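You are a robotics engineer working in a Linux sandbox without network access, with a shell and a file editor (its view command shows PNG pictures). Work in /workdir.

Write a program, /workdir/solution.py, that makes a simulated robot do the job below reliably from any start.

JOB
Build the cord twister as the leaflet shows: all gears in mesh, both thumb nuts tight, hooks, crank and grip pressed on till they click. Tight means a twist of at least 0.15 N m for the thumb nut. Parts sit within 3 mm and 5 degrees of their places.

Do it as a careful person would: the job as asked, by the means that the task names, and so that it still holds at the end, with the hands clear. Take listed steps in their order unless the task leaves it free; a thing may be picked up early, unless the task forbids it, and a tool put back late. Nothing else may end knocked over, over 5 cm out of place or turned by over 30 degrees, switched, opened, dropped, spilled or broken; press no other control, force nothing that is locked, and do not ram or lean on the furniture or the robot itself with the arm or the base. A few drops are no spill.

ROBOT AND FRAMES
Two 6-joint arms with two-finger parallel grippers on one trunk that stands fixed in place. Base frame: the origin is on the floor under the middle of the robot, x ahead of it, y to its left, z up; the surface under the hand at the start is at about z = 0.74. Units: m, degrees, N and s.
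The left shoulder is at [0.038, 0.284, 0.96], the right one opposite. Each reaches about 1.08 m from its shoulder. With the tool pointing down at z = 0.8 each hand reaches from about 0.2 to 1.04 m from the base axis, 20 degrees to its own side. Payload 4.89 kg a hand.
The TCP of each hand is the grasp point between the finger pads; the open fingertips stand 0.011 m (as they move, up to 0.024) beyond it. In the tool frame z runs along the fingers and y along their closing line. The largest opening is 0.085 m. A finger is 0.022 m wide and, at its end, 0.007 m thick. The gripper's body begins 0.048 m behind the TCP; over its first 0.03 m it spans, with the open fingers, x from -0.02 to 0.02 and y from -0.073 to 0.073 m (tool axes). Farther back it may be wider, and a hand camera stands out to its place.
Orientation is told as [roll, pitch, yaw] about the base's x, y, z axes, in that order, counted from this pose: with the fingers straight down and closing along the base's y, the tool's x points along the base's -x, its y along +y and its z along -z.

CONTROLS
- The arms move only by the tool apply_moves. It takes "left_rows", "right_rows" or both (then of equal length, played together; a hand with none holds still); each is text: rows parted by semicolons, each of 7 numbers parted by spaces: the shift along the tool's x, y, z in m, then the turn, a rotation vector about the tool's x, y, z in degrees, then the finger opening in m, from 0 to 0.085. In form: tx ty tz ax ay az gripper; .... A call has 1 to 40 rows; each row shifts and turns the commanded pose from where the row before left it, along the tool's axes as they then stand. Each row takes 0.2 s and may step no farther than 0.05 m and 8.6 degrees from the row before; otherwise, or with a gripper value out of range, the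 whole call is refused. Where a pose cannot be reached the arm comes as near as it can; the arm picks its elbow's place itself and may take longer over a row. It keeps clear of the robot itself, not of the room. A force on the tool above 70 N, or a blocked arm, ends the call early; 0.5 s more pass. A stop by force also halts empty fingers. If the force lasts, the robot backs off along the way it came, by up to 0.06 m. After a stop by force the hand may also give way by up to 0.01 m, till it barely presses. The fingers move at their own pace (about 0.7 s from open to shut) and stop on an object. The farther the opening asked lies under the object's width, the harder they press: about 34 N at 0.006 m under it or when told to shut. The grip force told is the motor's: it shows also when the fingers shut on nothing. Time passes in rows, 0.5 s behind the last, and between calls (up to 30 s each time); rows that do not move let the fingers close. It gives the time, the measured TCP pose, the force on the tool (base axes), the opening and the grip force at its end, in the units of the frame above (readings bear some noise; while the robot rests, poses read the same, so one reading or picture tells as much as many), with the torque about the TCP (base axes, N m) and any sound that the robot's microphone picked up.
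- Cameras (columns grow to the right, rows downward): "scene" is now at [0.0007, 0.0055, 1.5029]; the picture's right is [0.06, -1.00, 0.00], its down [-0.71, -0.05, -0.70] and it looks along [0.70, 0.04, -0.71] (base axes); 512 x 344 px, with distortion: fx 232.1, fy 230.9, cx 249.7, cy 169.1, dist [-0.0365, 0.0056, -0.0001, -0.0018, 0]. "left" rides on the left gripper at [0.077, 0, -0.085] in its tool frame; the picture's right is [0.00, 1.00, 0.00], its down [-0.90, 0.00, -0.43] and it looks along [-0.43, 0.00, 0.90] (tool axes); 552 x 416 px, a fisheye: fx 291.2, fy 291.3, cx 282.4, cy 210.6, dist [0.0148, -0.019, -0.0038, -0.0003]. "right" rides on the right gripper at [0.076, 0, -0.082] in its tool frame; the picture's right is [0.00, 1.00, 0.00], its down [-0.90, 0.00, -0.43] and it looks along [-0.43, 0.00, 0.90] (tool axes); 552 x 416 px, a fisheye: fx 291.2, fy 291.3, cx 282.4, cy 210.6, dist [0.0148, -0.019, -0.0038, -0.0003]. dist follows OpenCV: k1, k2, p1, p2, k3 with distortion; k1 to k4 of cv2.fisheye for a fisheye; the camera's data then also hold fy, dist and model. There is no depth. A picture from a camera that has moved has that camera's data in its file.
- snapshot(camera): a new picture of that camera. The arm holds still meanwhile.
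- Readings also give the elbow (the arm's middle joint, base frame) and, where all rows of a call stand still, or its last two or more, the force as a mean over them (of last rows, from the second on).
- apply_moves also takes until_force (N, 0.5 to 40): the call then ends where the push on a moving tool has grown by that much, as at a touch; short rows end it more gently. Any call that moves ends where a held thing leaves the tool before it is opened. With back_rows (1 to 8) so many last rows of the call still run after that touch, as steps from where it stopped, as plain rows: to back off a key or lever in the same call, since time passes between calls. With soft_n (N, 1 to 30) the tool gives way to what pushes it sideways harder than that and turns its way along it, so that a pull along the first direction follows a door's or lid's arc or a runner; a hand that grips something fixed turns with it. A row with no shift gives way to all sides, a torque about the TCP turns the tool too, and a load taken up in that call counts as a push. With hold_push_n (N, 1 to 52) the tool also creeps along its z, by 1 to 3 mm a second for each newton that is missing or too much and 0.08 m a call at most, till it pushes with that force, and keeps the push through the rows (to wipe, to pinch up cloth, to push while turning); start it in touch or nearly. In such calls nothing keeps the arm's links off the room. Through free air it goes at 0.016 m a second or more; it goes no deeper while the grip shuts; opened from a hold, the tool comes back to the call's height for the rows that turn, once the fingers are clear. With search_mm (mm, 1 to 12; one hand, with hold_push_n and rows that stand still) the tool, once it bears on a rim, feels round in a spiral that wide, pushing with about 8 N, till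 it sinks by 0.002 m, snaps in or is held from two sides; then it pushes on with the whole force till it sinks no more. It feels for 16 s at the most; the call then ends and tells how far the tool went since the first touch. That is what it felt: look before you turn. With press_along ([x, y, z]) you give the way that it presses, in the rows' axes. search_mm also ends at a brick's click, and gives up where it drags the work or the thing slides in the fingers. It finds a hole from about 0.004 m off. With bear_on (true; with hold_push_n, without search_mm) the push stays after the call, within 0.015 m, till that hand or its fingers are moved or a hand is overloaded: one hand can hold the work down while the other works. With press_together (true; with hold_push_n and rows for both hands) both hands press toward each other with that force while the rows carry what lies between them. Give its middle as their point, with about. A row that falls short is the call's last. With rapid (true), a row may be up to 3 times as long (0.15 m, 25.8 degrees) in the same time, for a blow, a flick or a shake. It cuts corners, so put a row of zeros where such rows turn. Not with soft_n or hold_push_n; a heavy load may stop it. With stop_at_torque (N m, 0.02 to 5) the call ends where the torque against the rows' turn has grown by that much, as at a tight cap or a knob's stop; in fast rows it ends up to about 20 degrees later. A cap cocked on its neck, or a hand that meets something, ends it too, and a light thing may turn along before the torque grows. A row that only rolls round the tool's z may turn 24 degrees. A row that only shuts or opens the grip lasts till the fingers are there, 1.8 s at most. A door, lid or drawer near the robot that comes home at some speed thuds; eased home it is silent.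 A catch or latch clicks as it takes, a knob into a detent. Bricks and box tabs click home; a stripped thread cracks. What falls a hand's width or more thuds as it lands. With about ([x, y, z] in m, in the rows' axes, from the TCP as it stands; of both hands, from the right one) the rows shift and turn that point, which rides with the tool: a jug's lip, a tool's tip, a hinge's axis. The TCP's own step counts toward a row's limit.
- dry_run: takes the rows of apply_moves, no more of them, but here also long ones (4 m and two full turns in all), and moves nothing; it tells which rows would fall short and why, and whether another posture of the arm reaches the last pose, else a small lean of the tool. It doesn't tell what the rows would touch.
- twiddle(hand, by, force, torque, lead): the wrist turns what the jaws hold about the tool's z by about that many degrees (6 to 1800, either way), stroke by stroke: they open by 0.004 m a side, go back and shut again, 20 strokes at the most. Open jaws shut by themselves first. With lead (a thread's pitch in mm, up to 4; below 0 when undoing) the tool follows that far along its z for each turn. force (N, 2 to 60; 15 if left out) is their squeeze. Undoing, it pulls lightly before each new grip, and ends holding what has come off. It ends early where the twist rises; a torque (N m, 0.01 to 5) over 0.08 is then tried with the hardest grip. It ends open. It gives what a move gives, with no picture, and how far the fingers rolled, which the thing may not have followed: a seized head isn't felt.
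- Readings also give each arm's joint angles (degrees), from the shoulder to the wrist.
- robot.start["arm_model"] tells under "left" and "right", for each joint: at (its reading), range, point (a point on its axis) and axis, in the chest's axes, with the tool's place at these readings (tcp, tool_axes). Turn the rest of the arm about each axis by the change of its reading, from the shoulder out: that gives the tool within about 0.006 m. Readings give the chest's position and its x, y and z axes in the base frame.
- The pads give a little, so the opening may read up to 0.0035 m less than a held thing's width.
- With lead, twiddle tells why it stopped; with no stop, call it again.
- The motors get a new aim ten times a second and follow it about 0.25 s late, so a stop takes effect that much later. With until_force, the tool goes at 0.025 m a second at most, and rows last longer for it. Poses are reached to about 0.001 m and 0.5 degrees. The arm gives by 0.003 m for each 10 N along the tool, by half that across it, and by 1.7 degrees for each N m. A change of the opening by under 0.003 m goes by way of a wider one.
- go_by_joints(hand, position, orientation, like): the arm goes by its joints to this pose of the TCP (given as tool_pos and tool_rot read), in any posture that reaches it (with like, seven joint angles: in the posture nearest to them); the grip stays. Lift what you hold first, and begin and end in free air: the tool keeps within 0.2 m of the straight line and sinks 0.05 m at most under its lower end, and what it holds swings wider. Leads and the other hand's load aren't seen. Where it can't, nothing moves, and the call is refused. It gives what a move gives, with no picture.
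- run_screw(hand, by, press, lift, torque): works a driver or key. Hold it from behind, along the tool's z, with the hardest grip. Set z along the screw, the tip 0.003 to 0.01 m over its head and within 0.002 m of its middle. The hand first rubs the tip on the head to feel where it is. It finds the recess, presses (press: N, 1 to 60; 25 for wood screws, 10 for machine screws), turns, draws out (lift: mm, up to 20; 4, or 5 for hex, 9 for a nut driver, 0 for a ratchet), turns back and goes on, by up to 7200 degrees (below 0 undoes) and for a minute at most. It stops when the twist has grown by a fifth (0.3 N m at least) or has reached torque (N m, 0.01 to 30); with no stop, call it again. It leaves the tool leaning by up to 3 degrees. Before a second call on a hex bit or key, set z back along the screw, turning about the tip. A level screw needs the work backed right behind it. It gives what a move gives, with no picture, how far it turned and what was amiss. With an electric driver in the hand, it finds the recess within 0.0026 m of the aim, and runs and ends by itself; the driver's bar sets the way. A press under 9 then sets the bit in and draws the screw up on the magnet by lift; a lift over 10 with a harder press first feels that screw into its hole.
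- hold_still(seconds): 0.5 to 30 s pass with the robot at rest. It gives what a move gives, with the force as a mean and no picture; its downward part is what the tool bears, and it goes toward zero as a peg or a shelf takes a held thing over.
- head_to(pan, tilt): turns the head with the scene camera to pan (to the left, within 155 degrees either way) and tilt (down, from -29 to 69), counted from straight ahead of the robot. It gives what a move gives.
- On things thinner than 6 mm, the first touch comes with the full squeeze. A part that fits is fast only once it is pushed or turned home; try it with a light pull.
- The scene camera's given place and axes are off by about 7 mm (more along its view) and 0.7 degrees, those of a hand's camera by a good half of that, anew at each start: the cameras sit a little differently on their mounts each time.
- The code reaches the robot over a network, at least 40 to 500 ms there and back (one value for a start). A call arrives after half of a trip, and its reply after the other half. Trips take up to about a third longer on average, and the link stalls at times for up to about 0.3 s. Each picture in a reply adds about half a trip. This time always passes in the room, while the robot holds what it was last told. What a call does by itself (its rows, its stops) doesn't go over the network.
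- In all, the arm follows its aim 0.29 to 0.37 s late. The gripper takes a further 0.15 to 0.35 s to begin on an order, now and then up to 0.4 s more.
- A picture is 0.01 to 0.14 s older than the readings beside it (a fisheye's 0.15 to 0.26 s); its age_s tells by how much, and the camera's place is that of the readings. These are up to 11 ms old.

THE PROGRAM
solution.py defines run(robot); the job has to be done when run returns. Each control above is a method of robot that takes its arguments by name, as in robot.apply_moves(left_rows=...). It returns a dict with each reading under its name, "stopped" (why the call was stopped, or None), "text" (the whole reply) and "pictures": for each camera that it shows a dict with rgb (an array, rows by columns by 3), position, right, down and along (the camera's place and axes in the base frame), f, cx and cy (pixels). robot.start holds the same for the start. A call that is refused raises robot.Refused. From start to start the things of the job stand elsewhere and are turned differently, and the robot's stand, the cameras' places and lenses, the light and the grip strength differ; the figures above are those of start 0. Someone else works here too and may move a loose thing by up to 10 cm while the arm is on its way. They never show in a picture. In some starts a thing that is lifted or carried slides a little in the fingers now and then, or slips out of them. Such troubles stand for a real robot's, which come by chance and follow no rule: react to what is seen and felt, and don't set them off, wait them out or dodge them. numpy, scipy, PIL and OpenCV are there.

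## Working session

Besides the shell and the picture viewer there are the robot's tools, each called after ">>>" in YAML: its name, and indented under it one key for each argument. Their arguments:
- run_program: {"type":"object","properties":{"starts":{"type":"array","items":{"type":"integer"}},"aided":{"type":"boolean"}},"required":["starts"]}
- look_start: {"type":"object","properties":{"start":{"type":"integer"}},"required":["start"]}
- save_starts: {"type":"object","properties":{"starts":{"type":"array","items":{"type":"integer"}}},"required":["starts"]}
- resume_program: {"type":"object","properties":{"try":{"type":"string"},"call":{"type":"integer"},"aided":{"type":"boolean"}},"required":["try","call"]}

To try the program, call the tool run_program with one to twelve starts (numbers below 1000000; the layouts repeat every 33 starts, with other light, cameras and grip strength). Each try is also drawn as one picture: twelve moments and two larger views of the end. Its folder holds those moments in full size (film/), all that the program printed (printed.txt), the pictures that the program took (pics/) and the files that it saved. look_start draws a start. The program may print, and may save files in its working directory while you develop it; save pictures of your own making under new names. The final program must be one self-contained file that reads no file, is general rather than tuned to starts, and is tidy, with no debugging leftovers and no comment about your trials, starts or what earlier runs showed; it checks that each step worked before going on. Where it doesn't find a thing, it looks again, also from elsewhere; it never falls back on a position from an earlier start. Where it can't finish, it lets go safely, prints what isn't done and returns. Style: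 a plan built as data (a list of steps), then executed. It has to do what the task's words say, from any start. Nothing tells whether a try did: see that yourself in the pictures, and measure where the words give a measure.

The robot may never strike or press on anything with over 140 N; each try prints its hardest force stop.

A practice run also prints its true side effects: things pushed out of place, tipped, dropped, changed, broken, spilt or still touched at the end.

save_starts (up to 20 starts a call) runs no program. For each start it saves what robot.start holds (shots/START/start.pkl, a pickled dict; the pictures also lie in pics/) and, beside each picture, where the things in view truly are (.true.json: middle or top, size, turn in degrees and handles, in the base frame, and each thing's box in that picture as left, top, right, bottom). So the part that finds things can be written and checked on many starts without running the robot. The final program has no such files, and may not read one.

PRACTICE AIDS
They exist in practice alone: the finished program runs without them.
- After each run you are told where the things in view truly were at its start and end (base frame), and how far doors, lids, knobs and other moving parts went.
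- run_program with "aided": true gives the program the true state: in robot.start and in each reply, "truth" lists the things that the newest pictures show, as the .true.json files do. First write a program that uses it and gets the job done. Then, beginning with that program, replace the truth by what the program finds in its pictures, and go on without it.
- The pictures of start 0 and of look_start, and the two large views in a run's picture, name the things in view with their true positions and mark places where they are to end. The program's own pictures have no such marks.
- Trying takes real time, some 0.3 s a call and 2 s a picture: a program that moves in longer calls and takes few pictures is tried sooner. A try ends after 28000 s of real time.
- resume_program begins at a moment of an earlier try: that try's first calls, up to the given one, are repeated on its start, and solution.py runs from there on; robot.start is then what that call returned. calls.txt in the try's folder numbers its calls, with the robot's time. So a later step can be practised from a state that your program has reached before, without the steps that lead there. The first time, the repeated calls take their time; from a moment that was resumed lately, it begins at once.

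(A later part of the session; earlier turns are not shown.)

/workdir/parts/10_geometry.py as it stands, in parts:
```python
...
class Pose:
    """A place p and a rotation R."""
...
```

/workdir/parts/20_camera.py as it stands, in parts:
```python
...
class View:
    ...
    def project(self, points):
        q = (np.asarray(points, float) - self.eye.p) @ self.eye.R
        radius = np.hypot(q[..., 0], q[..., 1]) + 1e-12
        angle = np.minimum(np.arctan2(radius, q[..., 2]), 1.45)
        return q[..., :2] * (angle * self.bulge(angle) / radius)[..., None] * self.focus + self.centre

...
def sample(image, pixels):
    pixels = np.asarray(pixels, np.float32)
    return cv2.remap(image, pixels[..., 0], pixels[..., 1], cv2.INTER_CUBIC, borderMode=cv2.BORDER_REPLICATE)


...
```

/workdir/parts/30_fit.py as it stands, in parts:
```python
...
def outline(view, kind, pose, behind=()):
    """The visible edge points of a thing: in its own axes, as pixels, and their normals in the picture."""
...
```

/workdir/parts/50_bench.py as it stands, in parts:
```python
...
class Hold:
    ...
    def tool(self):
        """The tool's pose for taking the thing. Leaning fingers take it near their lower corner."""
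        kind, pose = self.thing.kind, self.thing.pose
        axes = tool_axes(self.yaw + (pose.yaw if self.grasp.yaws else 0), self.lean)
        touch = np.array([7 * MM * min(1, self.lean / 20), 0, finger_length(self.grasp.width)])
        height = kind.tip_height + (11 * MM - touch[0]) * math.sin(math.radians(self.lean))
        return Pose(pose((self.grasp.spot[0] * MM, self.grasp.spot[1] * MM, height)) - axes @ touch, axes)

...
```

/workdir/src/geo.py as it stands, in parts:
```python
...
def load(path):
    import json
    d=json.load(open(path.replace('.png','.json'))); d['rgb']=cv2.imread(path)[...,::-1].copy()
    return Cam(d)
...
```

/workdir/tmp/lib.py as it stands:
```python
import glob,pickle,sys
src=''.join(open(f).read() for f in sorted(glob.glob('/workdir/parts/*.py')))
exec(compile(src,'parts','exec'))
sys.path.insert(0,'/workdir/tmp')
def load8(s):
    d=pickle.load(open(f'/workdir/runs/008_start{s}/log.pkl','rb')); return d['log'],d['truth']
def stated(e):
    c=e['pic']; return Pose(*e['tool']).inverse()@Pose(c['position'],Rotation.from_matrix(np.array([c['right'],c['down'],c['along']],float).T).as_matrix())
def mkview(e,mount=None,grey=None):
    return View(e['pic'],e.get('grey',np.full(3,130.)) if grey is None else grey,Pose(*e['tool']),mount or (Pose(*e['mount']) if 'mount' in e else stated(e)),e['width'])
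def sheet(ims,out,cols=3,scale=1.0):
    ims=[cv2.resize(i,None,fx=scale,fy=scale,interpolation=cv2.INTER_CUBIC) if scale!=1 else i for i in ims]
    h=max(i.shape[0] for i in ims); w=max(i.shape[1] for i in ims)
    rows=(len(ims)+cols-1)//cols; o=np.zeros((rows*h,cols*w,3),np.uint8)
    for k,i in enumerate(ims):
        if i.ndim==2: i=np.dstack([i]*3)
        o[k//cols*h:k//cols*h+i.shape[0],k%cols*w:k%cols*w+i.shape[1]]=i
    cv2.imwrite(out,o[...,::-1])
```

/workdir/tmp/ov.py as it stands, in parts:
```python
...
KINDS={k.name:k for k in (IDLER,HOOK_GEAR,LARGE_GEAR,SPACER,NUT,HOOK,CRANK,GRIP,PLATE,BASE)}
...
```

```bash
cd /workdir/runs; awk '/STEP 8/{p=1} /STEP 10/{p=0} p' 013_start12/log.txt | cut -c1-260; head -30 013_start12/log.txt | cut -c1-250
```

```text
 263  462 STEP 8 cross plate
 263  462  take left cross plate [960.5 318.2 756. ] twist 95 lean 0 merit 3.9
 268  472     sight cross plate [-0.7 -0.5  0. ] q 1.00
 271  478     held [ 7.4 -0.  25.7] 30.0 33.3
 274  483     inhand cross plate [ 0.4  0.2 -0.6] yaw 0.1 tilt 0.8 q 0.72
 274  483     see_base base [-0.4  0.2  0. ] yaw 0.1 tilt 0.0 q 1.00
 277  486     inhand cross plate [ 0.1  0.2 -0.5] yaw 0.1 tilt 0.7 q 0.85
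 277  486     see_base base [0.  0.2 0. ] yaw 0.0 tilt 0.0 q 0.96
 279  493  lower True [ 1.1 -0.7  0.4] twist 8
 283  498     see_base base [-0.  -0.1  0. ] yaw -0.0 tilt 0.0 q 1.00
 283  498     see_on_pin cross plate [-0.2 -0.3 -4.9] yaw -0.5 tilt 0.0 q 0.21
 283  498  seated (np.float64(12.1), 0.21)
 283  498 STEP 9 thumb nut
 283  498  take right thumb nut [ 745.2 -331.   740. ] twist 0 lean 0 merit 10.0
 288  506     sight thumb nut [1.  0.3 0. ] q 0.94
 291  512     held [-1.   0.  25.3] 25.6 33.7
 292  515    > ['stopped in row 13 (right hand): the held thing left the tool; the commanded pose is now the measured one'] [-0.5 -1.6  0.4] 0.1
 292  515 TROUBLE the thumb nut slipped from the fingers
 312  539 SURVEY 8 [('b nut', 987, -146), ('b nut', 770, -229), (' grip', 684, -286), (' hook', 860, -162), (' hook', 905, -167), (' hook', 884, -371), ('crank', 681, 9), (' hook', 792, -257)]
 312  539 STEP 9 thumb nut
 312  539  take right thumb nut [ 770.3 -229.4  740. ] twist -30 lean 0 merit 9.8
 317  552     sight thumb nut [0.4 0.1 0. ] q 0.93
 320  557     held [ 0.5  0.  26.6] 26.0 33.1
 326  571  set down [830.7  -9.9 740. ]
 326  571  take left thumb nut [830.7  -9.9 740. ] twist 0 lean 0 merit 10.0
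 331  582     sight thumb nut [0.5 0.2 0. ] q 0.85
 334  587     held [-0.2  0.  26.5] 26.1 32.9
 337  590     inhand thumb nut [0.3 0.1 0. ] yaw -0.0 tilt 0.1 q 0.83
 337  590     see_base base [0.1 0.4 0. ] yaw -0.1 tilt 0.0 q 1.00
 340  593     inhand thumb nut [0.3 0.2 0. ] yaw -0.0 tilt 0.1 q 0.82
 340  593     see_base base [0.1 0.1 0. ] yaw 0.0 tilt 0.0 q 1.00
 342  598  lower True [-0.2  0.   6.1] twist -0
 346  669    > ['fingers rolled: 1050.0', 'strokes: 7'] [0.6 0.8 0.3] 38.4
 347  669     see_base base [-0.8  0.   0. ] yaw 0.2 tilt 0.0 q 0.97
 349  734    > ['fingers rolled: 900.0', 'strokes: 6'] [0.4 0.1 0. ] 38.9
 350  734     see_base base [0.1 0.3 0. ] yaw 0.3 tilt 0.0 q 0.94
 352  772    > ['fingers rolled: 225.0', 'strokes: 4', 'stopped: the twist at the wrist rose to the torque asked for'] [ 1.2 -0.5 -0.3] 38.9
 354  774     see_base base [0.3 0.4 0. ] yaw 0.0 tilt 0.0 q 1.00
 354  774     see_on_pin thumb nut [ 0.4  0.2 -1.1] yaw 0.0 tilt 0.0 q 0.96
 354  774  seated (np.float64(-1.1), 0.96)
  22   26 TROUBLE the base is not seen
  53   75 cal [ 80.7   5.9 -84.4] [887.2  59.7 761.8] 173.9 q 0.99
  66   99 cal [ 75.2   6.2 -86.3] [886.8  59.8 761.8] 174.2 q 0.99
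  66   99 SURVEY 17 [('plate', 960, 318), ('pacer', 954, -348), ('pacer', 912, -90), ('b nut', 988, -146), ('b nut', 745, -331), (' grip', 684, -287), (' hook', 860, -162), (' hook', 884, -371), (' hook', 792, -257), (' hook', 905, -168), ('crank', 6
  66   99 STEP 0 idler gear
  66   99  take left hook gear [660.3 194.1 740. ] twist 0 lean 0 merit 10.0
  69  124     sight hook gear [ 0.9 -0.5  0. ] q 0.96
  72  129     held [ 0.5  0.  35.3] 16.0 32.6
  78  142  set down [691.2 400.1 740. ]
  78  142  take left hook gear [729.1 188.6 740. ] twist 0 lean 0 merit 10.0
  81  146     sight hook gear [1.9 0.1 0. ] q 0.98
  84  152     held [-0.1  0.  34.7] 16.0 33.1
  90  164  set down [860.1 310.1 740. ]
  90  164  take left base [886.8  59.8 761.8] twist -81 lean 0 merit 5.8
  93  170     sight base [ 0.1 -0.2  0. ] q 0.98
  96  176     held [ 0.4  7.  24.7] 41.8 32.9
 101  188     see_base base [-0.2 -0.6  0. ] yaw 1.2 tilt 0.0 q 0.93
 101  188  take left idler gear [796.2 257.4 740. ] twist 0 lean 0 merit 10.0
 104  193     sight idler gear [1.5 0.6 0. ] q 0.95
 107  199     held [ 0.1  0.  36.2] 16.1 32.6
 110  203     inhand idler gear [0.3 0.2 0. ] yaw 0.1 tilt 0.1 q 0.90
 110  203     see_base base [-0.2  0.1  0. ] yaw -0.1 tilt 0.0 q 1.00
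 113  205     inhand idler gear [0.3 0.2 0. ] yaw -0.1 tilt 0.1 q 0.90
 113  205     see_base base [-0.2  0.3  0. ] yaw 0.1 tilt 0.0 q 1.00
 115  211  lower True [ 0.8 -0.4  0.4] twist -0
 119  216     see_base base [ 0. -0.  0.] yaw -0.0 tilt 0.0 q 1.00
 119  216     see_on_pin idler gear [ 0.6 -0.3 -2.6] yaw 0.7 tilt 0.0 q 0.96
 119  216  seated (np.float64(0.4), 0.96)
 119  216 STEP 1 hook gear
 119  216  take left hook gear [860.1 310.1 740. ] twist 0 lean 0 merit 10.0
```

```bash
cd /workdir/runs; for s in 1 2 3 4 6 7 9 10 12 16; do echo "== $s"; grep -E "inhand" 013_start$s/log.txt | sed 's/\[/ /; s/\]/ /' | awk '{n=NF; z=$(n-6); y=$(n-7); x=$(n-8); if (x*x+y*y+z*z>3 || $n<0.7) print}' | tr -s ' '; done; cat /workdir/tmp/ov.py
```

```text
== 1
 94 162 inhand hook gear -0. 0.4 -0. yaw -0.2 tilt 0.3 q 0.63
 94 162 inhand hook gear 0.2 0.4 -0.4 yaw -0.1 tilt 0.7 q 0.65
 267 461 inhand cross plate -0.1 0.3 -0.6 yaw 0.1 tilt 0.1 q 0.58
 267 461 inhand cross plate 0.3 0.3 -0.4 yaw 0.1 tilt 0.1 q 0.58
 270 463 inhand cross plate -0.1 0.3 -0.6 yaw 0.1 tilt 0.3 q 0.57
 270 463 inhand cross plate 0.3 0.3 -0.3 yaw 0.1 tilt 0.2 q 0.58
 339 890 inhand cord hook -0.7 0.3 0. yaw 0.0 tilt 0.3 q 0.59
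 339 890 inhand cord hook -2.3 0.3 2.7 yaw 0.0 tilt 0.2 q 0.93
 357 918 inhand cord hook -1. 0. 0. yaw -0.0 tilt 0.3 q 0.36
 357 918 inhand cord hook -0.5 -0. -0.2 yaw 0.0 tilt 0.6 q 0.14
 360 920 inhand cord hook -0.8 0.2 0. yaw -0.0 tilt 0.3 q 0.50
 360 920 inhand cord hook -0.5 0.1 0.2 yaw 0.0 tilt 1.8 q 0.51
 375 947 inhand cord hook 1.7 0.1 0. yaw 0.0 tilt 0.1 q 0.18
 375 947 inhand cord hook -0.3 0.1 -0.3 yaw 0.0 tilt 1.5 q 0.18
 378 950 inhand cord hook -1.1 0.2 0. yaw -0.0 tilt 0.1 q 0.50
 378 950 inhand cord hook 0.2 0.2 0.4 yaw -0.0 tilt 1.4 q 0.51
 393 977 inhand cord hook -1. 0.3 0. yaw 0.0 tilt 0.2 q 0.52
 393 977 inhand cord hook -0.5 0.3 1.1 yaw 0.0 tilt 0.6 q 0.53
 432 1033 inhand crank grip -0.8 0.4 0. yaw 0.0 tilt 0.3 q 0.68
 432 1033 inhand crank grip 3.3 0.2 -0.9 yaw -0.2 tilt 7.0 q 0.59
== 2
 138 271 inhand hook gear -0.3 0. 0. yaw 0.0 tilt 0.1 q 0.65
 138 271 inhand hook gear -0. 0. 0.5 yaw 0.0 tilt 0.4 q 0.65
 323 910 inhand cord hook -1. 0.3 -0. yaw 0.0 tilt 0.1 q 0.43
 323 910 inhand cord hook 0.4 0.3 -1.4 yaw 0.0 tilt 0.5 q 0.42
 326 913 inhand cord hook -0.9 0.2 -0. yaw -0.0 tilt 0.1 q 0.50
 326 913 inhand cord hook 0.6 0.1 -0.9 yaw -0.0 tilt 2.0 q 0.55
 341 939 inhand cord hook -1. 0.3 0. yaw -0.0 tilt 0.2 q 0.52
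 341 939 inhand cord hook -0.1 0.3 0.5 yaw -0.0 tilt 0.2 q 0.51
 344 942 inhand cord hook -0.6 0.3 0. yaw -0.0 tilt 0.1 q 0.61
 344 942 inhand cord hook -2.6 0.4 3. yaw 0.0 tilt 2.1 q 0.95
 360 971 inhand cord hook 2.9 0.1 0. yaw -0.0 tilt 0.1 q 0.06
 360 971 inhand cord hook 0.3 0.2 -0.3 yaw 0.0 tilt 0.3 q 0.25
 363 975 inhand cord hook -0.9 0.3 0. yaw -0.0 tilt 0.1 q 0.48
 363 975 inhand cord hook 0. 0.2 0.2 yaw -0.0 tilt 1.3 q 0.48
 390 1028 inhand cord hook -0.2 0.4 0. yaw -0.0 tilt 0.1 q 0.08
 390 1028 inhand cord hook 0.1 -0.1 0.2 yaw -0.0 tilt 0.3 q 0.14
 393 1031 inhand cord hook -0.8 0.3 0. yaw -0.0 tilt 0.1 q 0.51
 393 1031 inhand cord hook 0.1 0.2 0.2 yaw -0.0 tilt 1.6 q 0.49
== 3
 130 227 inhand hook gear 0.2 -0.1 0. yaw -0.5 tilt 0.2 q 0.47
 130 227 inhand hook gear -0.3 -0. 0.5 yaw -0.2 tilt 0.6 q 0.49
 283 493 inhand cross plate -0.2 0. -0.4 yaw 0.0 tilt 0.1 q 0.65
 283 493 inhand cross plate 0.2 0. -0.2 yaw 0.0 tilt 0.1 q 0.66
 353 906 inhand cord hook -0.9 -0. 0. yaw -0.0 tilt 0.1 q 0.69
 353 906 inhand cord hook -2.4 -0.1 2.8 yaw -0.0 tilt 0.8 q 0.89
 371 933 inhand cord hook -0.4 0.8 0. yaw -0.0 tilt 0.2 q 0.62
 371 933 inhand cord hook -0.4 0.7 1.3 yaw 0.0 tilt 3.2 q 0.58
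 374 936 inhand cord hook -0.9 0.1 0. yaw 0.0 tilt 0.2 q 0.47
 374 936 inhand cord hook -0.6 0.1 1.3 yaw 0.0 tilt 1.4 q 0.45
 389 960 inhand cord hook 0.2 -0. -0. yaw -0.0 tilt 0.1 q 0.23
 389 960 inhand cord hook -0.7 -0.1 0.1 yaw 0.0 tilt 0.4 q 0.16
 392 963 inhand cord hook -0.8 0. -0. yaw 0.0 tilt 0.1 q 0.50
 392 963 inhand cord hook 0.2 -0. 0.1 yaw 0.0 tilt 0.6 q 0.50
 407 990 inhand cord hook -1.1 0. 0. yaw -0.0 tilt 0.1 q 0.56
 407 990 inhand cord hook -0.2 0. 0.5 yaw -0.0 tilt 0.5 q 0.56
 446 1050 inhand crank grip 0.2 -0.1 0. yaw -0.0 tilt 0.1 q 0.61
 446 1050 inhand crank grip 5.1 0.3 -1.3 yaw 0.2 tilt 10.6 q 0.69
== 4
 127 234 inhand hook gear 0.6 0.2 -0. yaw 0.2 tilt 0.3 q 0.58
 127 234 inhand hook gear 0.2 0.2 -0.3 yaw 0.2 tilt 0.3 q 0.57
 352 655 inhand cross plate -0.2 0.1 0.4 yaw -0.0 tilt 0.6 q 0.66
 352 655 inhand cross plate -0.2 0.1 0.4 yaw -0.0 tilt 0.6 q 0.66
 422 1084 inhand cord hook 0.1 0.6 0. yaw 0.0 tilt 0.2 q 0.40
 422 1084 inhand cord hook -1.3 0.4 -0.1 yaw 0.0 tilt 1.5 q 0.41
 425 1087 inhand cord hook -0.7 0.2 0. yaw -0.0 tilt 0.2 q 0.64
 425 1087 inhand cord hook -0.9 0.1 1.8 yaw -0.0 tilt 2.1 q 0.67
 440 1112 inhand cord hook -1.2 0. -0. yaw 0.0 tilt 0.2 q 0.38
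 440 1112 inhand cord hook -0.1 0.1 0.1 yaw -0.0 tilt 0.1 q 0.40
 443 1115 inhand cord hook -1.1 0.1 -0. yaw -0.0 tilt 0.2 q 0.51
 443 1115 inhand cord hook -0. 0.1 0.1 yaw -0.0 tilt 0.5 q 0.53
 458 1141 inhand cord hook 2.4 0.1 0. yaw 0.0 tilt 0.1 q 0.21
 458 1141 inhand cord hook -0.1 0. -0.3 yaw 0.0 tilt 1.5 q 0.17
 461 1144 inhand cord hook -0.9 0.2 -0. yaw 0.0 tilt 0.1 q 0.49
 461 1144 inhand cord hook 0.3 0.1 -0. yaw 0.0 tilt 0.7 q 0.51
 476 1172 inhand cord hook -1. 0.2 -0. yaw 0.0 tilt 0.1 q 0.51
 476 1172 inhand cord hook 1.3 0.2 -2.3 yaw 0.0 tilt 1.1 q 0.53
 479 1176 inhand cord hook -0.7 0.1 0. yaw 0.0 tilt 0.1 q 0.67
 479 1176 inhand cord hook -1.3 0.2 2.4 yaw 0.0 tilt 2.7 q 0.90
== 6
 229 441 inhand large gear 1.2 0.1 0. yaw 1.5 tilt 0.1 q 0.64
 229 441 inhand large gear -1.6 0.3 2.4 yaw 1.9 tilt 0.5 q 0.98
 232 444 inhand large gear 1.1 0.1 0. yaw 1.6 tilt 0.4 q 0.51
 232 444 inhand large gear -1.4 0.3 2.9 yaw 1.9 tilt 0.2 q 0.94
== 7
 93 182 inhand hook gear 0.1 0.1 0. yaw 0.3 tilt 0.3 q 0.50
 93 182 inhand hook gear -0. 0.1 1. yaw 0.2 tilt 0.4 q 0.51
 302 906 inhand cord hook -1.2 -0.2 -0. yaw -0.0 tilt 0.1 q 0.43
 302 906 inhand cord hook 1.5 -0.1 -2. yaw 0.0 tilt 1.0 q 0.62
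 305 909 inhand cord hook -1.1 -0.1 -0. yaw 0.0 tilt 0.1 q 0.49
 305 909 inhand cord hook -0.1 -0.1 0.1 yaw 0.0 tilt 0.7 q 0.51
 320 937 inhand cord hook -0.8 -0.1 -0. yaw -0.0 tilt 0.1 q 0.12
 320 937 inhand cord hook 0.2 -0.7 -0.1 yaw -0.0 tilt 0.9 q 0.26
 323 941 inhand cord hook -0.7 -0.2 0. yaw -0.0 tilt 0.2 q 0.57
 323 941 inhand cord hook -2.3 -0.3 2.5 yaw -0.0 tilt 2.3 q 0.70
 338 970 inhand cord hook 2. 0.1 -0. yaw 0.0 tilt 0.3 q 0.21
 338 970 inhand cord hook 0.1 0.2 -0.2 yaw 0.0 tilt 1.9 q 0.19
 341 974 inhand cord hook -0.7 -0.2 -0. yaw -0.0 tilt 0.3 q 0.50
 341 974 inhand cord hook 0.3 -0.2 0.2 yaw -0.0 tilt 0.4 q 0.49
 356 1004 inhand cord hook -1.4 -0.1 0. yaw 0.0 tilt 0.2 q 0.50
 356 1004 inhand cord hook -0.9 -0.2 1.8 yaw 0.0 tilt 3.6 q 0.58
 359 1008 inhand cord hook -1.3 -0.1 0. yaw -0.0 tilt 0.2 q 0.67
 359 1008 inhand cord hook -2. -0.3 2.7 yaw 0.0 tilt 2.0 q 0.93
== 9
 120 237 inhand hook gear 0.2 -0. 0. yaw -3.9 tilt 0.3 q 0.58
 120 237 inhand hook gear -0.9 -0.1 0.9 yaw -4.0 tilt 0.2 q 0.59
 346 1000 inhand cord hook -0.7 -0.7 0. yaw 0.0 tilt 0.0 q 0.40
 346 1000 inhand cord hook 1.4 0. -2.7 yaw 0.0 tilt 1.0 q 0.33
 349 1003 inhand cord hook -1. -0.1 -0. yaw -0.0 tilt 0.0 q 0.58
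 349 1003 inhand cord hook 1.8 -0.1 -2.1 yaw 0.0 tilt 2.4 q 0.65
 364 1032 inhand cord hook -0.4 0. -0. yaw -0.0 tilt 0.1 q 0.08
 364 1032 inhand cord hook 0.6 -0.2 0.4 yaw -0.0 tilt 0.7 q 0.15
 367 1035 inhand cord hook -0.5 -0.1 -0. yaw 0.0 tilt 0.2 q 0.48
 367 1035 inhand cord hook 1.9 -0.1 -2.4 yaw 0.0 tilt 2.3 q 0.67
 382 1064 inhand cord hook 3.9 0.1 0. yaw 0.0 tilt 0.2 q 0.21
 382 1064 inhand cord hook 0.3 0.1 -0.2 yaw 0.0 tilt 1.5 q 0.16
 385 1067 inhand cord hook -1.2 -0.1 -0. yaw -0.0 tilt 0.2 q 0.48
 385 1067 inhand cord hook -0.4 -0.1 0.3 yaw 0.0 tilt 1.4 q 0.49
 412 1122 inhand cord hook -0.8 -0.1 0. yaw 0.0 tilt 0.2 q 0.55
 412 1122 inhand cord hook 0.3 -0.1 0.2 yaw 0.0 tilt 1.3 q 0.55
 415 1126 inhand cord hook -0.8 -0. 0. yaw -0.0 tilt 0.2 q 0.63
 415 1126 inhand cord hook -2.2 -0.2 2.7 yaw 0.0 tilt 2.9 q 0.93
== 10
 294 572 inhand cross plate 0.4 0.1 -0.4 yaw 0.1 tilt 0.5 q 0.67
 294 572 inhand cross plate 0.4 0.1 -0.4 yaw 0.1 tilt 0.5 q 0.67
 364 1015 inhand cord hook -0.9 -0.2 0. yaw 0.0 tilt 0.2 q 0.64
 364 1015 inhand cord hook -2.7 -0. 2.4 yaw 0.0 tilt 2.8 q 0.72
 367 1018 inhand cord hook -1.1 -0. -0. yaw 0.0 tilt 2.9 q 0.57
 367 1018 inhand cord hook 1.5 0.1 -1.7 yaw 0.0 tilt 4.0 q 0.66
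 382 1044 inhand cord hook 2.6 0.1 0. yaw 0.0 tilt 0.1 q 0.00
 382 1044 inhand cord hook 0.3 0.4 -0.2 yaw -0.0 tilt 1.0 q 0.25
 385 1048 inhand cord hook -0.9 -0. -0. yaw -0.0 tilt 0.1 q 0.46
 385 1048 inhand cord hook 0.4 0. -0.6 yaw 0.0 tilt 0.9 q 0.49
 400 1074 inhand cord hook 2.6 -0.1 0. yaw 0.0 tilt 0.2 q 0.23
 400 1074 inhand cord hook 0.1 -0.1 -0.2 yaw 0.0 tilt 1.4 q 0.25
 403 1078 inhand cord hook -1.1 -0.1 0. yaw 0.0 tilt 0.1 q 0.52
 403 1078 inhand cord hook 0.3 -0.1 0.4 yaw 0.0 tilt 1.9 q 0.52
 430 1129 inhand cord hook -0.5 -0. 0. yaw 0.0 tilt 0.1 q 0.51
 430 1129 inhand cord hook -1.8 -0.1 2.9 yaw -0.0 tilt 2.7 q 0.64
== 12
 417 1047 inhand cord hook -1.2 -0. 0. yaw -0.0 tilt 0.3 q 0.40
 417 1047 inhand cord hook -0.1 0.1 -1. yaw 0.0 tilt 0.7 q 0.19
 420 1049 inhand cord hook -1.1 -0.1 -0. yaw 0.0 tilt 0.2 q 0.49
 420 1049 inhand cord hook 2.5 0.2 -3.7 yaw 0.0 tilt 2.1 q 0.61
 467 1129 inhand cord hook -1. -0.2 -0. yaw -0.0 tilt 0.1 q 0.64
 467 1129 inhand cord hook 0.1 -0.2 0.4 yaw -0.0 tilt 1.6 q 0.63
 470 1132 inhand cord hook -1. -0. 0. yaw 0.0 tilt 0.1 q 0.57
 470 1132 inhand cord hook -1.9 -0.1 2.3 yaw -0.1 tilt 4.5 q 0.85
 485 1159 inhand cord hook 0.4 0.3 -0. yaw 0.0 tilt 0.3 q 0.18
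 485 1159 inhand cord hook 0.3 0.2 -0.1 yaw -0.0 tilt 1.4 q 0.21
 488 1162 inhand cord hook -1. -0. -0. yaw -0.0 tilt 0.3 q 0.56
 488 1162 inhand cord hook 0.3 0. -0.2 yaw 0.0 tilt 0.2 q 0.53
 517 1219 inhand cord hook 0. 0.7 0. yaw -0.0 tilt 0.1 q 0.31
 517 1219 inhand cord hook 0.2 0.1 0.1 yaw 0.0 tilt 0.2 q 0.24
 520 1222 inhand cord hook -0.7 0.2 0. yaw -0.0 tilt 0.1 q 0.51
 520 1222 inhand cord hook -1.5 0.1 2.4 yaw -0.0 tilt 1.2 q 0.57
== 16
 217 366 inhand cross plate 0.1 -0.3 -0.3 yaw 0.1 tilt 0.2 q 0.69
 217 366 inhand cross plate 0.1 -0.3 -0.3 yaw 0.1 tilt 0.2 q 0.69
 314 824 inhand cord hook -0.9 0.1 -0. yaw -0.0 tilt 0.1 q 0.45
 314 824 inhand cord hook -0.2 0.1 -0.3 yaw -0.0 tilt 0.2 q 0.45
 317 826 inhand cord hook -0.8 0.1 0. yaw 0.0 tilt 0.1 q 0.49
 317 826 inhand cord hook -0.5 0. 0.4 yaw 0.0 tilt 0.0 q 0.49
 332 854 inhand cord hook -0.9 0.2 -0. yaw -0.0 tilt 0.3 q 0.55
 332 854 inhand cord hook 0.5 0.1 -0.5 yaw 0.0 tilt 0.1 q 0.56
 350 885 inhand cord hook -0.1 -0.2 -0. yaw -0.0 tilt 0.1 q 0.19
 350 885 inhand cord hook 0. 0. -0.2 yaw 0.0 tilt 1.1 q 0.29
 353 888 inhand cord hook -0.5 0.2 -0. yaw 0.0 tilt 0.1 q 0.57
 353 888 inhand cord hook 0.5 0.2 -0.9 yaw -0.0 tilt 0.7 q 0.54
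 380 937 inhand cord hook -0.5 -0.1 -0. yaw -0.0 tilt 0.3 q 0.07
 380 937 inhand cord hook 0.1 0.1 -0.3 yaw -0.0 tilt 1.2 q 0.16
 383 940 inhand cord hook -1.4 0.1 -0. yaw 0.0 tilt 0.2 q 0.51
 383 940 inhand cord hook 0.2 0.1 0.1 yaw -0.0 tilt 0.4 q 0.52
 431 1026 inhand crank grip -0.2 -0. -0. yaw -0.0 tilt 0.2 q 0.56
 431 1026 inhand crank grip 4.3 0.7 -0.7 yaw -0.0 tilt 7.0 q 0.31
# overlay: tmp/ov.py DIR cols scale n...
exec(open('/workdir/tmp/lib.py').read())
import os
KINDS={k.name:k for k in (IDLER,HOOK_GEAR,LARGE_GEAR,SPACER,NUT,HOOK,CRANK,GRIP,PLATE,BASE)}
def ld(d,n):
    if not d.startswith('/'): d=glob.glob(f'/workdir/runs/{d}')[0]
    e=pickle.load(open(f'{d}/v{n:03d}.pkl','rb')); return e,mkview(e)
def draw(im,v,kind,pose,sc,behind=()):
    pts,px,nr,real=m=match_edges(v,kind,pose,2,behind)
    if len(pts):
        for a,r in zip(v.project(pose(pts))[::2],(real&(np.abs(misfit(v,pose,m))<1))[::2]): cv2.circle(im,tuple(((a+.5)*sc).astype(int)),1,(0,255,0) if r else (255,0,255),-1)
if __name__=='__main__':
    cols=int(sys.argv[2]); sc=float(sys.argv[3]); ims=[]
    for n in sys.argv[4:]:
        d=sys.argv[1]
        if ':' in n: s,n=n.split(':'); d=f'{d}_start{s}'
        e,v=ld(d,int(n)); im=cv2.resize(e['pic']['rgb'],None,fx=sc,fy=sc,interpolation=cv2.INTER_CUBIC)
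        if not os.environ.get('RAW'):
            if e.get('base'): draw(im,v,BASE,Pose(*e['base']),sc)
            if e.get('load'): draw(im,v,KINDS[e['load'][0]],v.tool@Pose(*e['load'][1]),sc)
        if os.environ.get('CROP'): a,b,c,dd=(int(int(x)*sc) for x in os.environ['CROP'].split(',')); im=im[b:dd,a:c]
        im=np.ascontiguousarray(im[::-1,::-1]); cv2.putText(im,f"{d[-7:]} {n} {e['tag']}",(5,20),0,0.6,(0,255,0),2); ims.append(im)
    sheet(ims,'/workdir/tmp/m.png',cols)
```

```bash
cd /workdir; CROP=190,150,380,330 python3 tmp/ov.py 013 4 2.5 1:339 1:357 1:360 1:375 2:344 2:360 7:359 9:385 10:382 12:420 12:470 16:383
```

```text
(no output)
```

View /workdir/tmp/m.png

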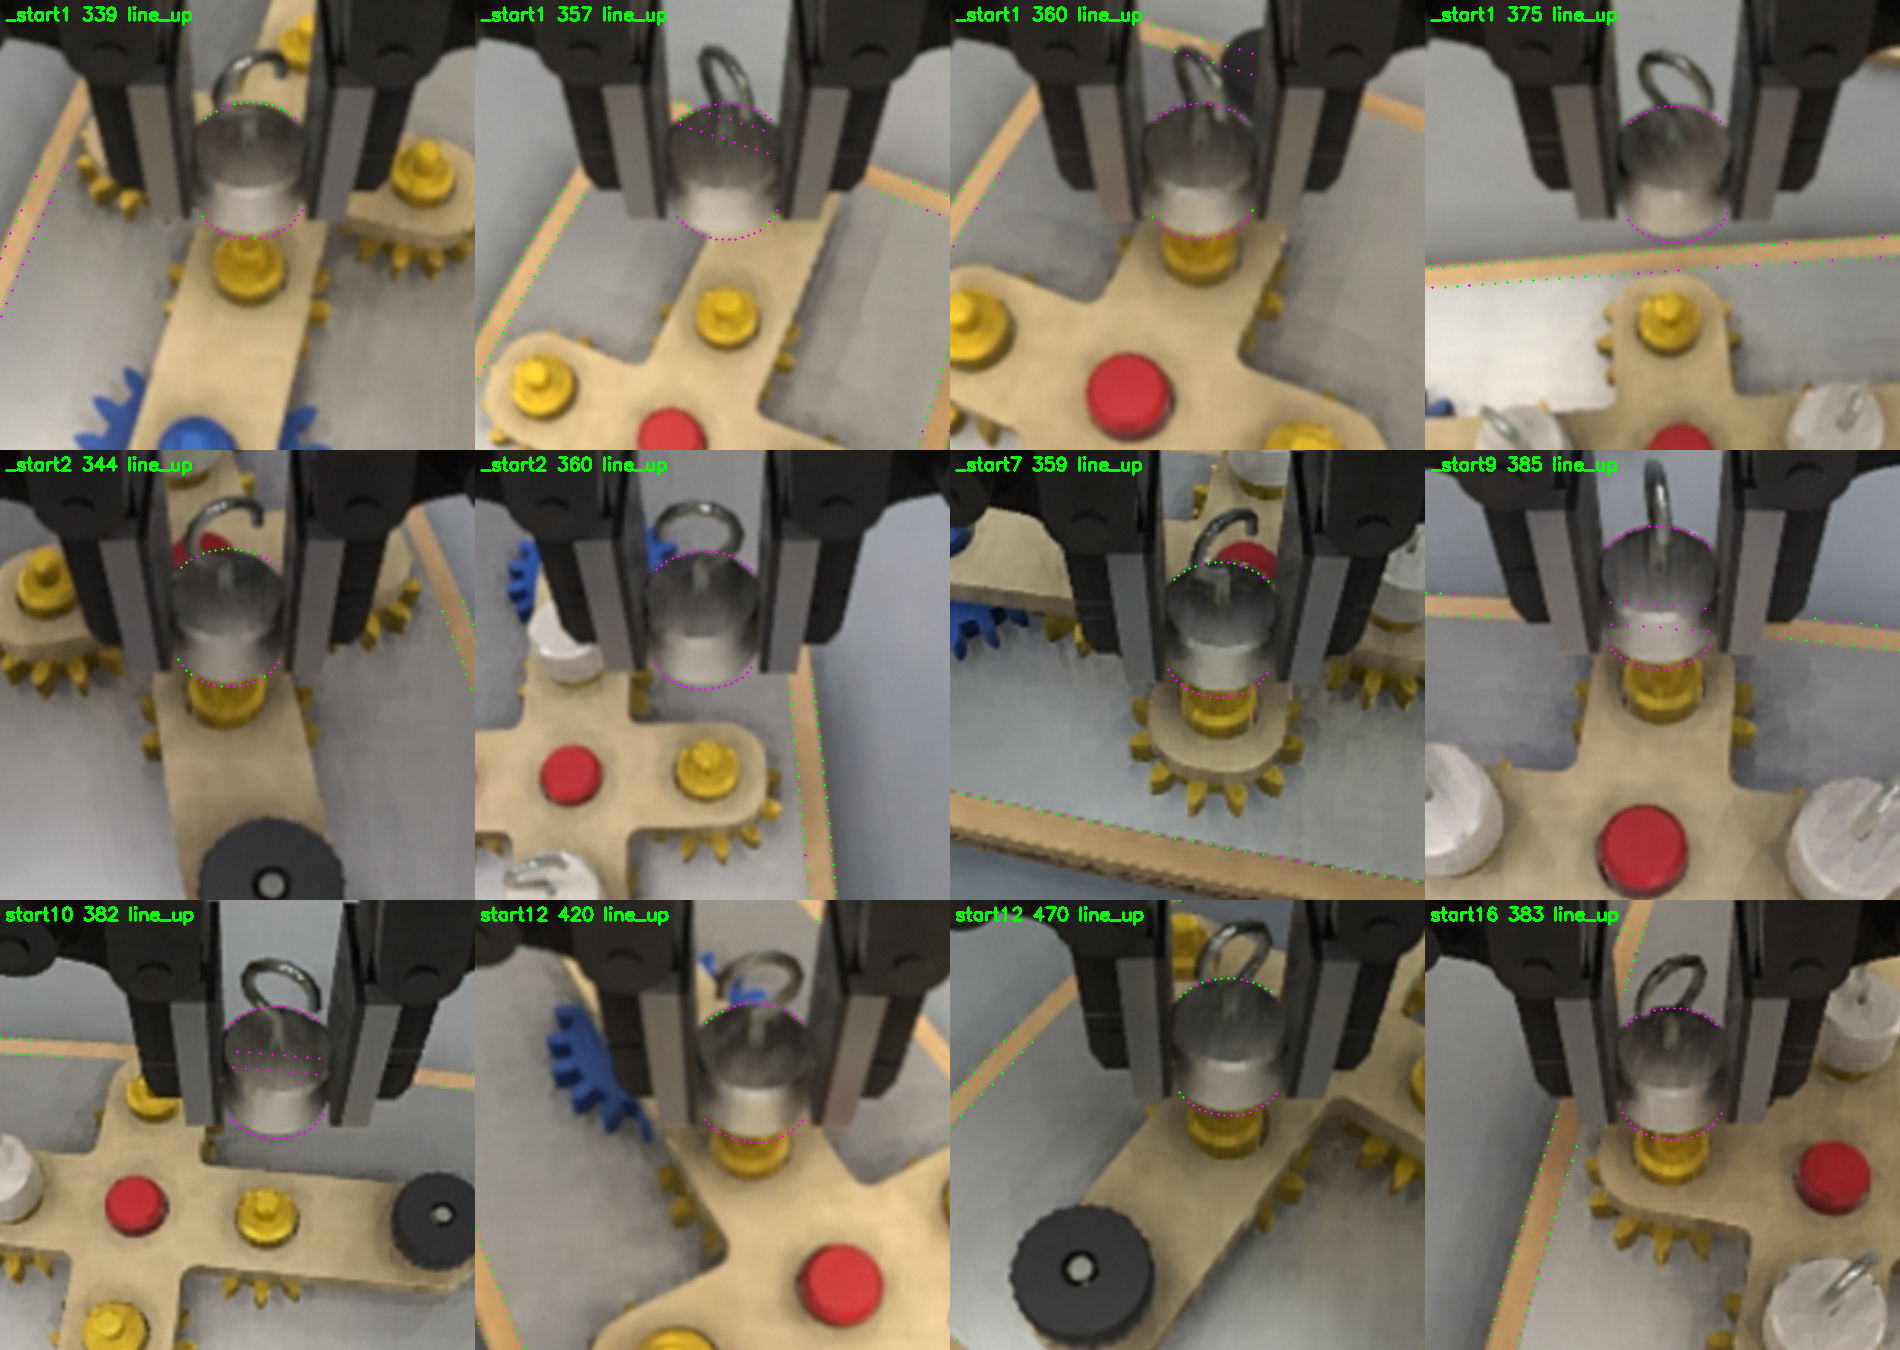

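```bash
cd /workdir; cat > tmp/hk.py <<'E'
__name__='x'
exec(open('/workdir/tmp/ov.py').read())
rows=[]
prof={0:[],1:[]}
for d in sorted(glob.glob('/workdir/runs/013_start*')):
    for f in sorted(glob.glob(d+'/v*.pkl')):
        e=pickle.load(open(f,'rb'))
        if e['tag']=='line_up' and e['load'] and e['load'][0]==sys.argv[1]:
            v=mkview(e); K=KINDS[sys.argv[1]]; pose=v.tool@Pose(*e['load'][1])
            pts,px,nr=outline(v,K,pose)
            steps=np.arange(-8,8.01,.25)
            line=px[:,None]+nr[:,None]*steps[None,:,None]
            col=sample(np.log(v.rgb+0.08),line)
            ch=np.linalg.norm(col[:,4:]-col[:,:-4],axis=2)
            o=[]
            for k,sel in enumerate((pts[:,2]<0.003,pts[:,2]>0.008)):
                p=np.minimum(ch[sel],0.3).mean(0); prof[k].append(p); o.append(steps[2:-2][np.argmax(p)])
            rows.append(o)
rows=np.array(rows); print(len(rows)); 
print(np.percentile(rows,[5,25,50,75,95],axis=0))
for k in prof: print(np.round(np.mean(prof[k],0)[::2],2))
print(np.linalg.norm(v.project(pose.p+v.tool.R[:,0]*0.001)-v.project(pose.p)),np.linalg.norm(v.project(pose.p+v.tool.R[:,2]*0.001)-v.project(pose.p)))
E
python3 tmp/hk.py "cord hook"; python3 tmp/hk.py "crank grip";python3 tmp/hk.py "spacer";python3 tmp/hk.py "thumb nut"
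```

```text
Traceback (most recent call last):
  File "/workdir/tmp/hk.py", line 2, in <module>
    exec(open('/workdir/tmp/ov.py').read())
    ~~~~^^^^^^^^^^^^^^^^^^^^^^^^^^^^^^^^^^^
  File "<string>", line 2, in <module>
  File "<string>", line 3, in <module>
  File "parts", line 171, in <module>
AttributeError: 'NoneType' object has no attribute '__dict__'. Did you mean: '__dir__'?
Traceback (most recent call last):
  File "/workdir/tmp/hk.py", line 2, in <module>
    exec(open('/workdir/tmp/ov.py').read())
    ~~~~^^^^^^^^^^^^^^^^^^^^^^^^^^^^^^^^^^^
  File "<string>", line 2, in <module>
  File "<string>", line 3, in <module>
  File "parts", line 171, in <module>
AttributeError: 'NoneType' object has no attribute '__dict__'. Did you mean: '__dir__'?
Traceback (most recent call last):
  File "/workdir/tmp/hk.py", line 2, in <module>
    exec(open('/workdir/tmp/ov.py').read())
    ~~~~^^^^^^^^^^^^^^^^^^^^^^^^^^^^^^^^^^^
  File "<string>", line 2, in <module>
  File "<string>", line 3, in <module>
  File "parts", line 171, in <module>
AttributeError: 'NoneType' object has no attribute '__dict__'. Did you mean: '__dir__'?
Traceback (most recent call last):
  File "/workdir/tmp/hk.py", line 2, in <module>
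    exec(open('/workdir/tmp/ov.py').read())
    ~~~~^^^^^^^^^^^^^^^^^^^^^^^^^^^^^^^^^^^
  File "<string>", line 2, in <module>
  File "<string>", line 3, in <module>
  File "parts", line 171, in <module>
AttributeError: 'NoneType' object has no attribute '__dict__'. Did you mean: '__dir__'?
```

```bash
cd /workdir; python3 - <<'E'
s=open('tmp/ov.py').read()
a,b=s.split("if __name__=='__main__':\n")
open('tmp/ovl.py','w').write(a)
open('tmp/ov.py','w').write("exec(open('/workdir/tmp/ovl.py').read())\nif 1:\n"+b)
E
sed -i "1d; s#tmp/ov.py#tmp/ovl.py#" tmp/hk.py; for k in "cord hook" "crank grip" spacer "thumb nut"; do python3 tmp/hk.py "$k" 2>&1 | tail -14; done; cat tmp/lib.py
```

```text
72
[[-2.     -1.    ]
 [-1.75   -0.75  ]
 [-1.5    -0.25  ]
 [-1.1875  0.    ]
 [-0.6375  0.5   ]]
[0.02 0.02 0.02 0.02 0.03 0.03 0.03 0.04 0.06 0.1  0.16 0.2  0.22 0.21
 0.18 0.14 0.11 0.09 0.08 0.08 0.08 0.09 0.09 0.08 0.08 0.08 0.08 0.09
 0.09 0.09 0.09]
[0.07 0.07 0.08 0.08 0.08 0.08 0.08 0.08 0.09 0.1  0.12 0.16 0.21 0.24
 0.25 0.24 0.21 0.16 0.11 0.09 0.08 0.08 0.09 0.09 0.1  0.1  0.1  0.1
 0.1  0.1  0.1 ]
1.8000707860274716 1.2765908317336196
18
[[-1.075  -0.5375]
 [-0.4375 -0.1875]
 [-0.125   0.    ]
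 [ 0.1875  0.    ]
 [ 0.75    0.5   ]]
[0.05 0.05 0.05 0.05 0.06 0.06 0.07 0.07 0.09 0.11 0.13 0.17 0.21 0.23
 0.25 0.25 0.23 0.2  0.16 0.13 0.12 0.12 0.12 0.13 0.14 0.15 0.14 0.13
 0.14 0.14 0.13]
[0.05 0.05 0.05 0.06 0.06 0.06 0.06 0.07 0.09 0.14 0.17 0.21 0.25 0.27
 0.29 0.3  0.28 0.24 0.2  0.16 0.13 0.11 0.12 0.12 0.12 0.13 0.14 0.14
 0.14 0.14 0.15]
1.777471152825606 1.2274102659855601
40
[[-1.75   -2.275 ]
 [-1.25   -1.75  ]
 [-0.75   -1.5   ]
 [-0.4375 -1.25  ]
 [ 0.25   -0.225 ]]
[0.04 0.04 0.04 0.04 0.04 0.04 0.04 0.04 0.05 0.07 0.11 0.16 0.23 0.28
 0.29 0.29 0.27 0.22 0.14 0.09 0.08 0.08 0.08 0.08 0.08 0.08 0.08 0.08
 0.08 0.08 0.08]
[0.15 0.15 0.15 0.15 0.14 0.12 0.09 0.09 0.1  0.16 0.2  0.23 0.28 0.29
 0.3  0.3  0.29 0.26 0.17 0.1  0.08 0.07 0.06 0.06 0.07 0.07 0.07 0.07
 0.07 0.07 0.07]
1.8100402472033394 1.2802037020434902
numpy/_core/_methods.py:136: RuntimeWarning: invalid value encountered in divide
  ret = um.true_divide(
36
[[-7.5    -2.125 ]
 [-7.5    -1.75  ]
 [-7.5    -1.375 ]
 [-7.5    -1.    ]
 [-7.5    -0.6875]]
[nan nan nan nan nan nan nan nan nan nan nan nan nan nan nan nan nan nan
 nan nan nan nan nan nan nan nan nan nan nan nan nan]
[0.04 0.04 0.04 0.04 0.04 0.05 0.05 0.06 0.1  0.15 0.2  0.24 0.28 0.3
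 0.3  0.3  0.28 0.22 0.12 0.08 0.07 0.07 0.07 0.07 0.07 0.07 0.07 0.07
 0.07 0.07 0.07]
1.8093285262801924 1.2786943537510527
import glob,pickle,sys
src=''.join(open(f).read() for f in sorted(glob.glob('/workdir/parts/*.py')))
exec(compile(src,'parts','exec'))
sys.path.insert(0,'/workdir/tmp')
def load8(s):
    d=pickle.load(open(f'/workdir/runs/008_start{s}/log.pkl','rb')); return d['log'],d['truth']
def stated(e):
    c=e['pic']; return Pose(*e['tool']).inverse()@Pose(c['position'],Rotation.from_matrix(np.array([c['right'],c['down'],c['along']],float).T).as_matrix())
def mkview(e,mount=None,grey=None):
    return View(e['pic'],e.get('grey',np.full(3,130.)) if grey is None else grey,Pose(*e['tool']),mount or (Pose(*e['mount']) if 'mount' in e else stated(e)),e['width'])
def sheet(ims,out,cols=3,scale=1.0):
    ims=[cv2.resize(i,None,fx=scale,fy=scale,interpolation=cv2.INTER_CUBIC) if scale!=1 else i for i in ims]
    h=max(i.shape[0] for i in ims); w=max(i.shape[1] for i in ims)
    rows=(len(ims)+cols-1)//cols; o=np.zeros((rows*h,cols*w,3),np.uint8)
    for k,i in enumerate(ims):
        if i.ndim==2: i=np.dstack([i]*3)
        o[k//cols*h:k//cols*h+i.shape[0],k%cols*w:k%cols*w+i.shape[1]]=i
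    cv2.imwrite(out,o[...,::-1])
```

```bash
cd /workdir/runs; for s in 4 6 9 12; do echo "=== $s"; grep -n -B4 -A3 "left the tool" 013_start$s/log.txt | cut -c1-330; for n in $(grep "left the tool" 013_start$s/log.txt | awk '{print $1}'); do awk -v a="#$((n-1)) " -v b="#$((n+1)) " 'index($0,a)==1{p=1} index($0,b)==1{p=0} p' 013_start$s/texts.txt | grep -E "^#|time|tool_pos|tool_rot|heard|stopped" | tr '\n' ' '; echo; done; done
```

```text
=== 4
141- 312  581  set down [809.7 -19.6 740. ]
142- 312  581  take right cross plate [809.7 -19.6 740. ] twist -19 lean 0 merit 9.9
143- 317  593     sight cross plate [-0.4 -0.3  0. ] q 1.00
144- 320  598     held [-7.6 -0.  24.7] 29.8 38.8
145: 321  601    > ['stopped in row 9 (right hand): the held thing left the tool; the commanded pose is now the measured one'] [0.  0.7 0.9] 0.2
146- 321  601 TROUBLE the cross plate slipped from the fingers
147- 341  625 SURVEY 9 [('plate', 809, -19), ('b nut', 749, -346), ('b nut', 633, -157), (' grip', 643, -229), (' hook', 865, -360), (' hook', 929, -345), ('crank', 745, -393), (' hook', 687, -319), (' hook', 718, -471)]
148- 341  625 STEP 8 cross plate
#320 apply_moves {'right_rows': 3} time_s: 598.3 right_tool_pos: [0.8017, -0.0199, 0.7647] right_tool_rot: [0.1, -0.1, -0.2] #321 apply_moves {'right_rows': 9} time_s: 600.8 right_tool_pos: [0.7905, -0.1218, 0.8428] right_tool_rot: [0.3, -0.3, -4.6] stopped in row 9 (right hand): the held thing left the tool; the commanded pose is now the measured one 
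=== 6
137- 288  553  set down [ 720.4 -159.9  740. ]
138- 288  553  take right cross plate [ 720.4 -159.9  740. ] twist -85 lean 0 merit 9.5
139- 293  564     sight cross plate [-1.   0.3  0. ] q 1.00
140- 296  570     held [ 7.9 -0.  25.5] 30.2 37.1
141: 297  574    > ['stopped in row 18 (right hand): the held thing left the tool; the commanded pose is now the measured one'] [ 0.2  1.  -0.5] 0.0
142- 297  574 TROUBLE the cross plate slipped from the fingers
143- 317  602 SURVEY 9 [('plate', 765, -173), ('b nut', 913, -308), ('b nut', 859, -429), (' hook', 784, -414), (' hook', 680, -244), (' hook', 1000, 32), (' hook', 946, -447), (' grip', 756, -563), ('crank', 733, -458)]
144- 317  602 STEP 8 cross plate
#296 apply_moves {'right_rows': 3} time_s: 569.6 right_tool_pos: [0.7214, -0.1672, 0.7655] right_tool_rot: [0.0, -0.1, -74.6] #297 apply_moves {'right_rows': 26} time_s: 573.9 right_tool_pos: [0.7979, -0.1507, 0.8414] right_tool_rot: [-0.1, 0.3, 16.9] stopped in row 18 (right hand): the held thing left the tool; the commanded pose is now the measured one 
=== 9
16-  64  129 STEP 1 hook gear
17-  64  129  take right hook gear [702.1 -46.2 740. ] twist 0 lean 0 merit 10.0
18-  67  133     sight hook gear [-1.3  0.6  0. ] q 0.96
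19-  70  140     held [-0.3  0.  35.6] 15.7 23.1
20:  71  142    > ['stopped in row 9 (right hand): the held thing left the tool; the commanded pose is now the measured one'] [-1.2  2.   1.1] 0.2
21-  71  142 TROUBLE the hook gear slipped from the fingers
22-  91  171 SURVEY 16 [('plate', 966, 161), ('pacer', 843, -363), (' hook', 794, -337), (' grip', 708, -646), (' hook', 1025, -281), (' hook', 948, -396), (' gear', 832, 263), (' hook', 944, -478), ('b nut', 667, -263), (' gear', 693, -43), ('crank', 1017, -146), (' gear', 691, 285), (' gear', 698, -181), (' gear', 761, 99), ('
23-  91  171 STEP 1 hook gear
#70 apply_moves {'right_rows': 3} time_s: 139.5 right_tool_pos: [0.7007, -0.0465, 0.7756] right_tool_rot: [0.1, -0.1, 19.7] #71 apply_moves {'right_rows': 11} time_s: 141.9 right_tool_pos: [0.7313, -0.0726, 0.8435] right_tool_rot: [0.0, -0.4, 31.0] stopped in row 9 (right hand): the held thing left the tool; the commanded pose is now the measured one 
=== 12
139- 283  498 STEP 9 thumb nut
140- 283  498  take right thumb nut [ 745.2 -331.   740. ] twist 0 lean 0 merit 10.0
141- 288  506     sight thumb nut [1.  0.3 0. ] q 0.94
142- 291  512     held [-1.   0.  25.3] 25.6 33.7
143: 292  515    > ['stopped in row 13 (right hand): the held thing left the tool; the commanded pose is now the measured one'] [-0.5 -1.6  0.4] 0.1
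144- 292  515 TROUBLE the thumb nut slipped from the fingers
145- 312  539 SURVEY 8 [('b nut', 987, -146), ('b nut', 770, -229), (' grip', 684, -286), (' hook', 860, -162), (' hook', 905, -167), (' hook', 884, -371), ('crank', 681, 9), (' hook', 792, -257)]
146- 312  539 STEP 9 thumb nut
--
208- 427 1061 STEP 12 cord hook
209- 427 1061  take right cord hook [ 905.  -167.9  740. ] twist 0 lean 0 merit 10.0
210- 432 1071     sight top of a cord hook [ 1.1 -0.   0. ] q 0.95
211- 435 1077     held [-0.6  0.  26.3] 20.6 32.7
212: 436 1079    > ['stopped in row 8 (right hand): the held thing left the tool; the commanded pose is now the measured one'] [-0.2 -1.  -0.6] 0.0
213- 436 1079 TROUBLE the cord hook slipped from the fingers
214- 456 1104 SURVEY 5 [(' grip', 684, -286), (' hook', 884, -371), (' hook', 732, -301), ('crank', 681, 10), (' hook', 906, -167)]
215- 456 1104 STEP 12 cord hook
#291 apply_moves {'right_rows': 3} time_s: 511.8 right_tool_pos: [0.7452, -0.3307, 0.7653] right_tool_rot: [-0.3, 0.1, -3.9] #292 apply_moves {'right_rows': 17} time_s: 514.9 right_tool_pos: [0.805, -0.1141, 0.842] right_tool_rot: [-0.2, 0.3, 18.8] stopped in row 13 (right hand): the held thing left the tool; the commanded pose is now the measured one 
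#435 apply_moves {'right_rows': 3} time_s: 1076.7 right_tool_pos: [0.9055, -0.1681, 0.7663] right_tool_rot: [0.0, 0.0, 8.1] #436 apply_moves {'right_rows': 15} time_s: 1078.9 right_tool_pos: [0.9061, -0.1683, 0.8655] right_tool_rot: [0.0, 0.0, 8.1] stopped in row 8 (right hand): the held thing left the tool; the commanded pose is now the measured one 
```

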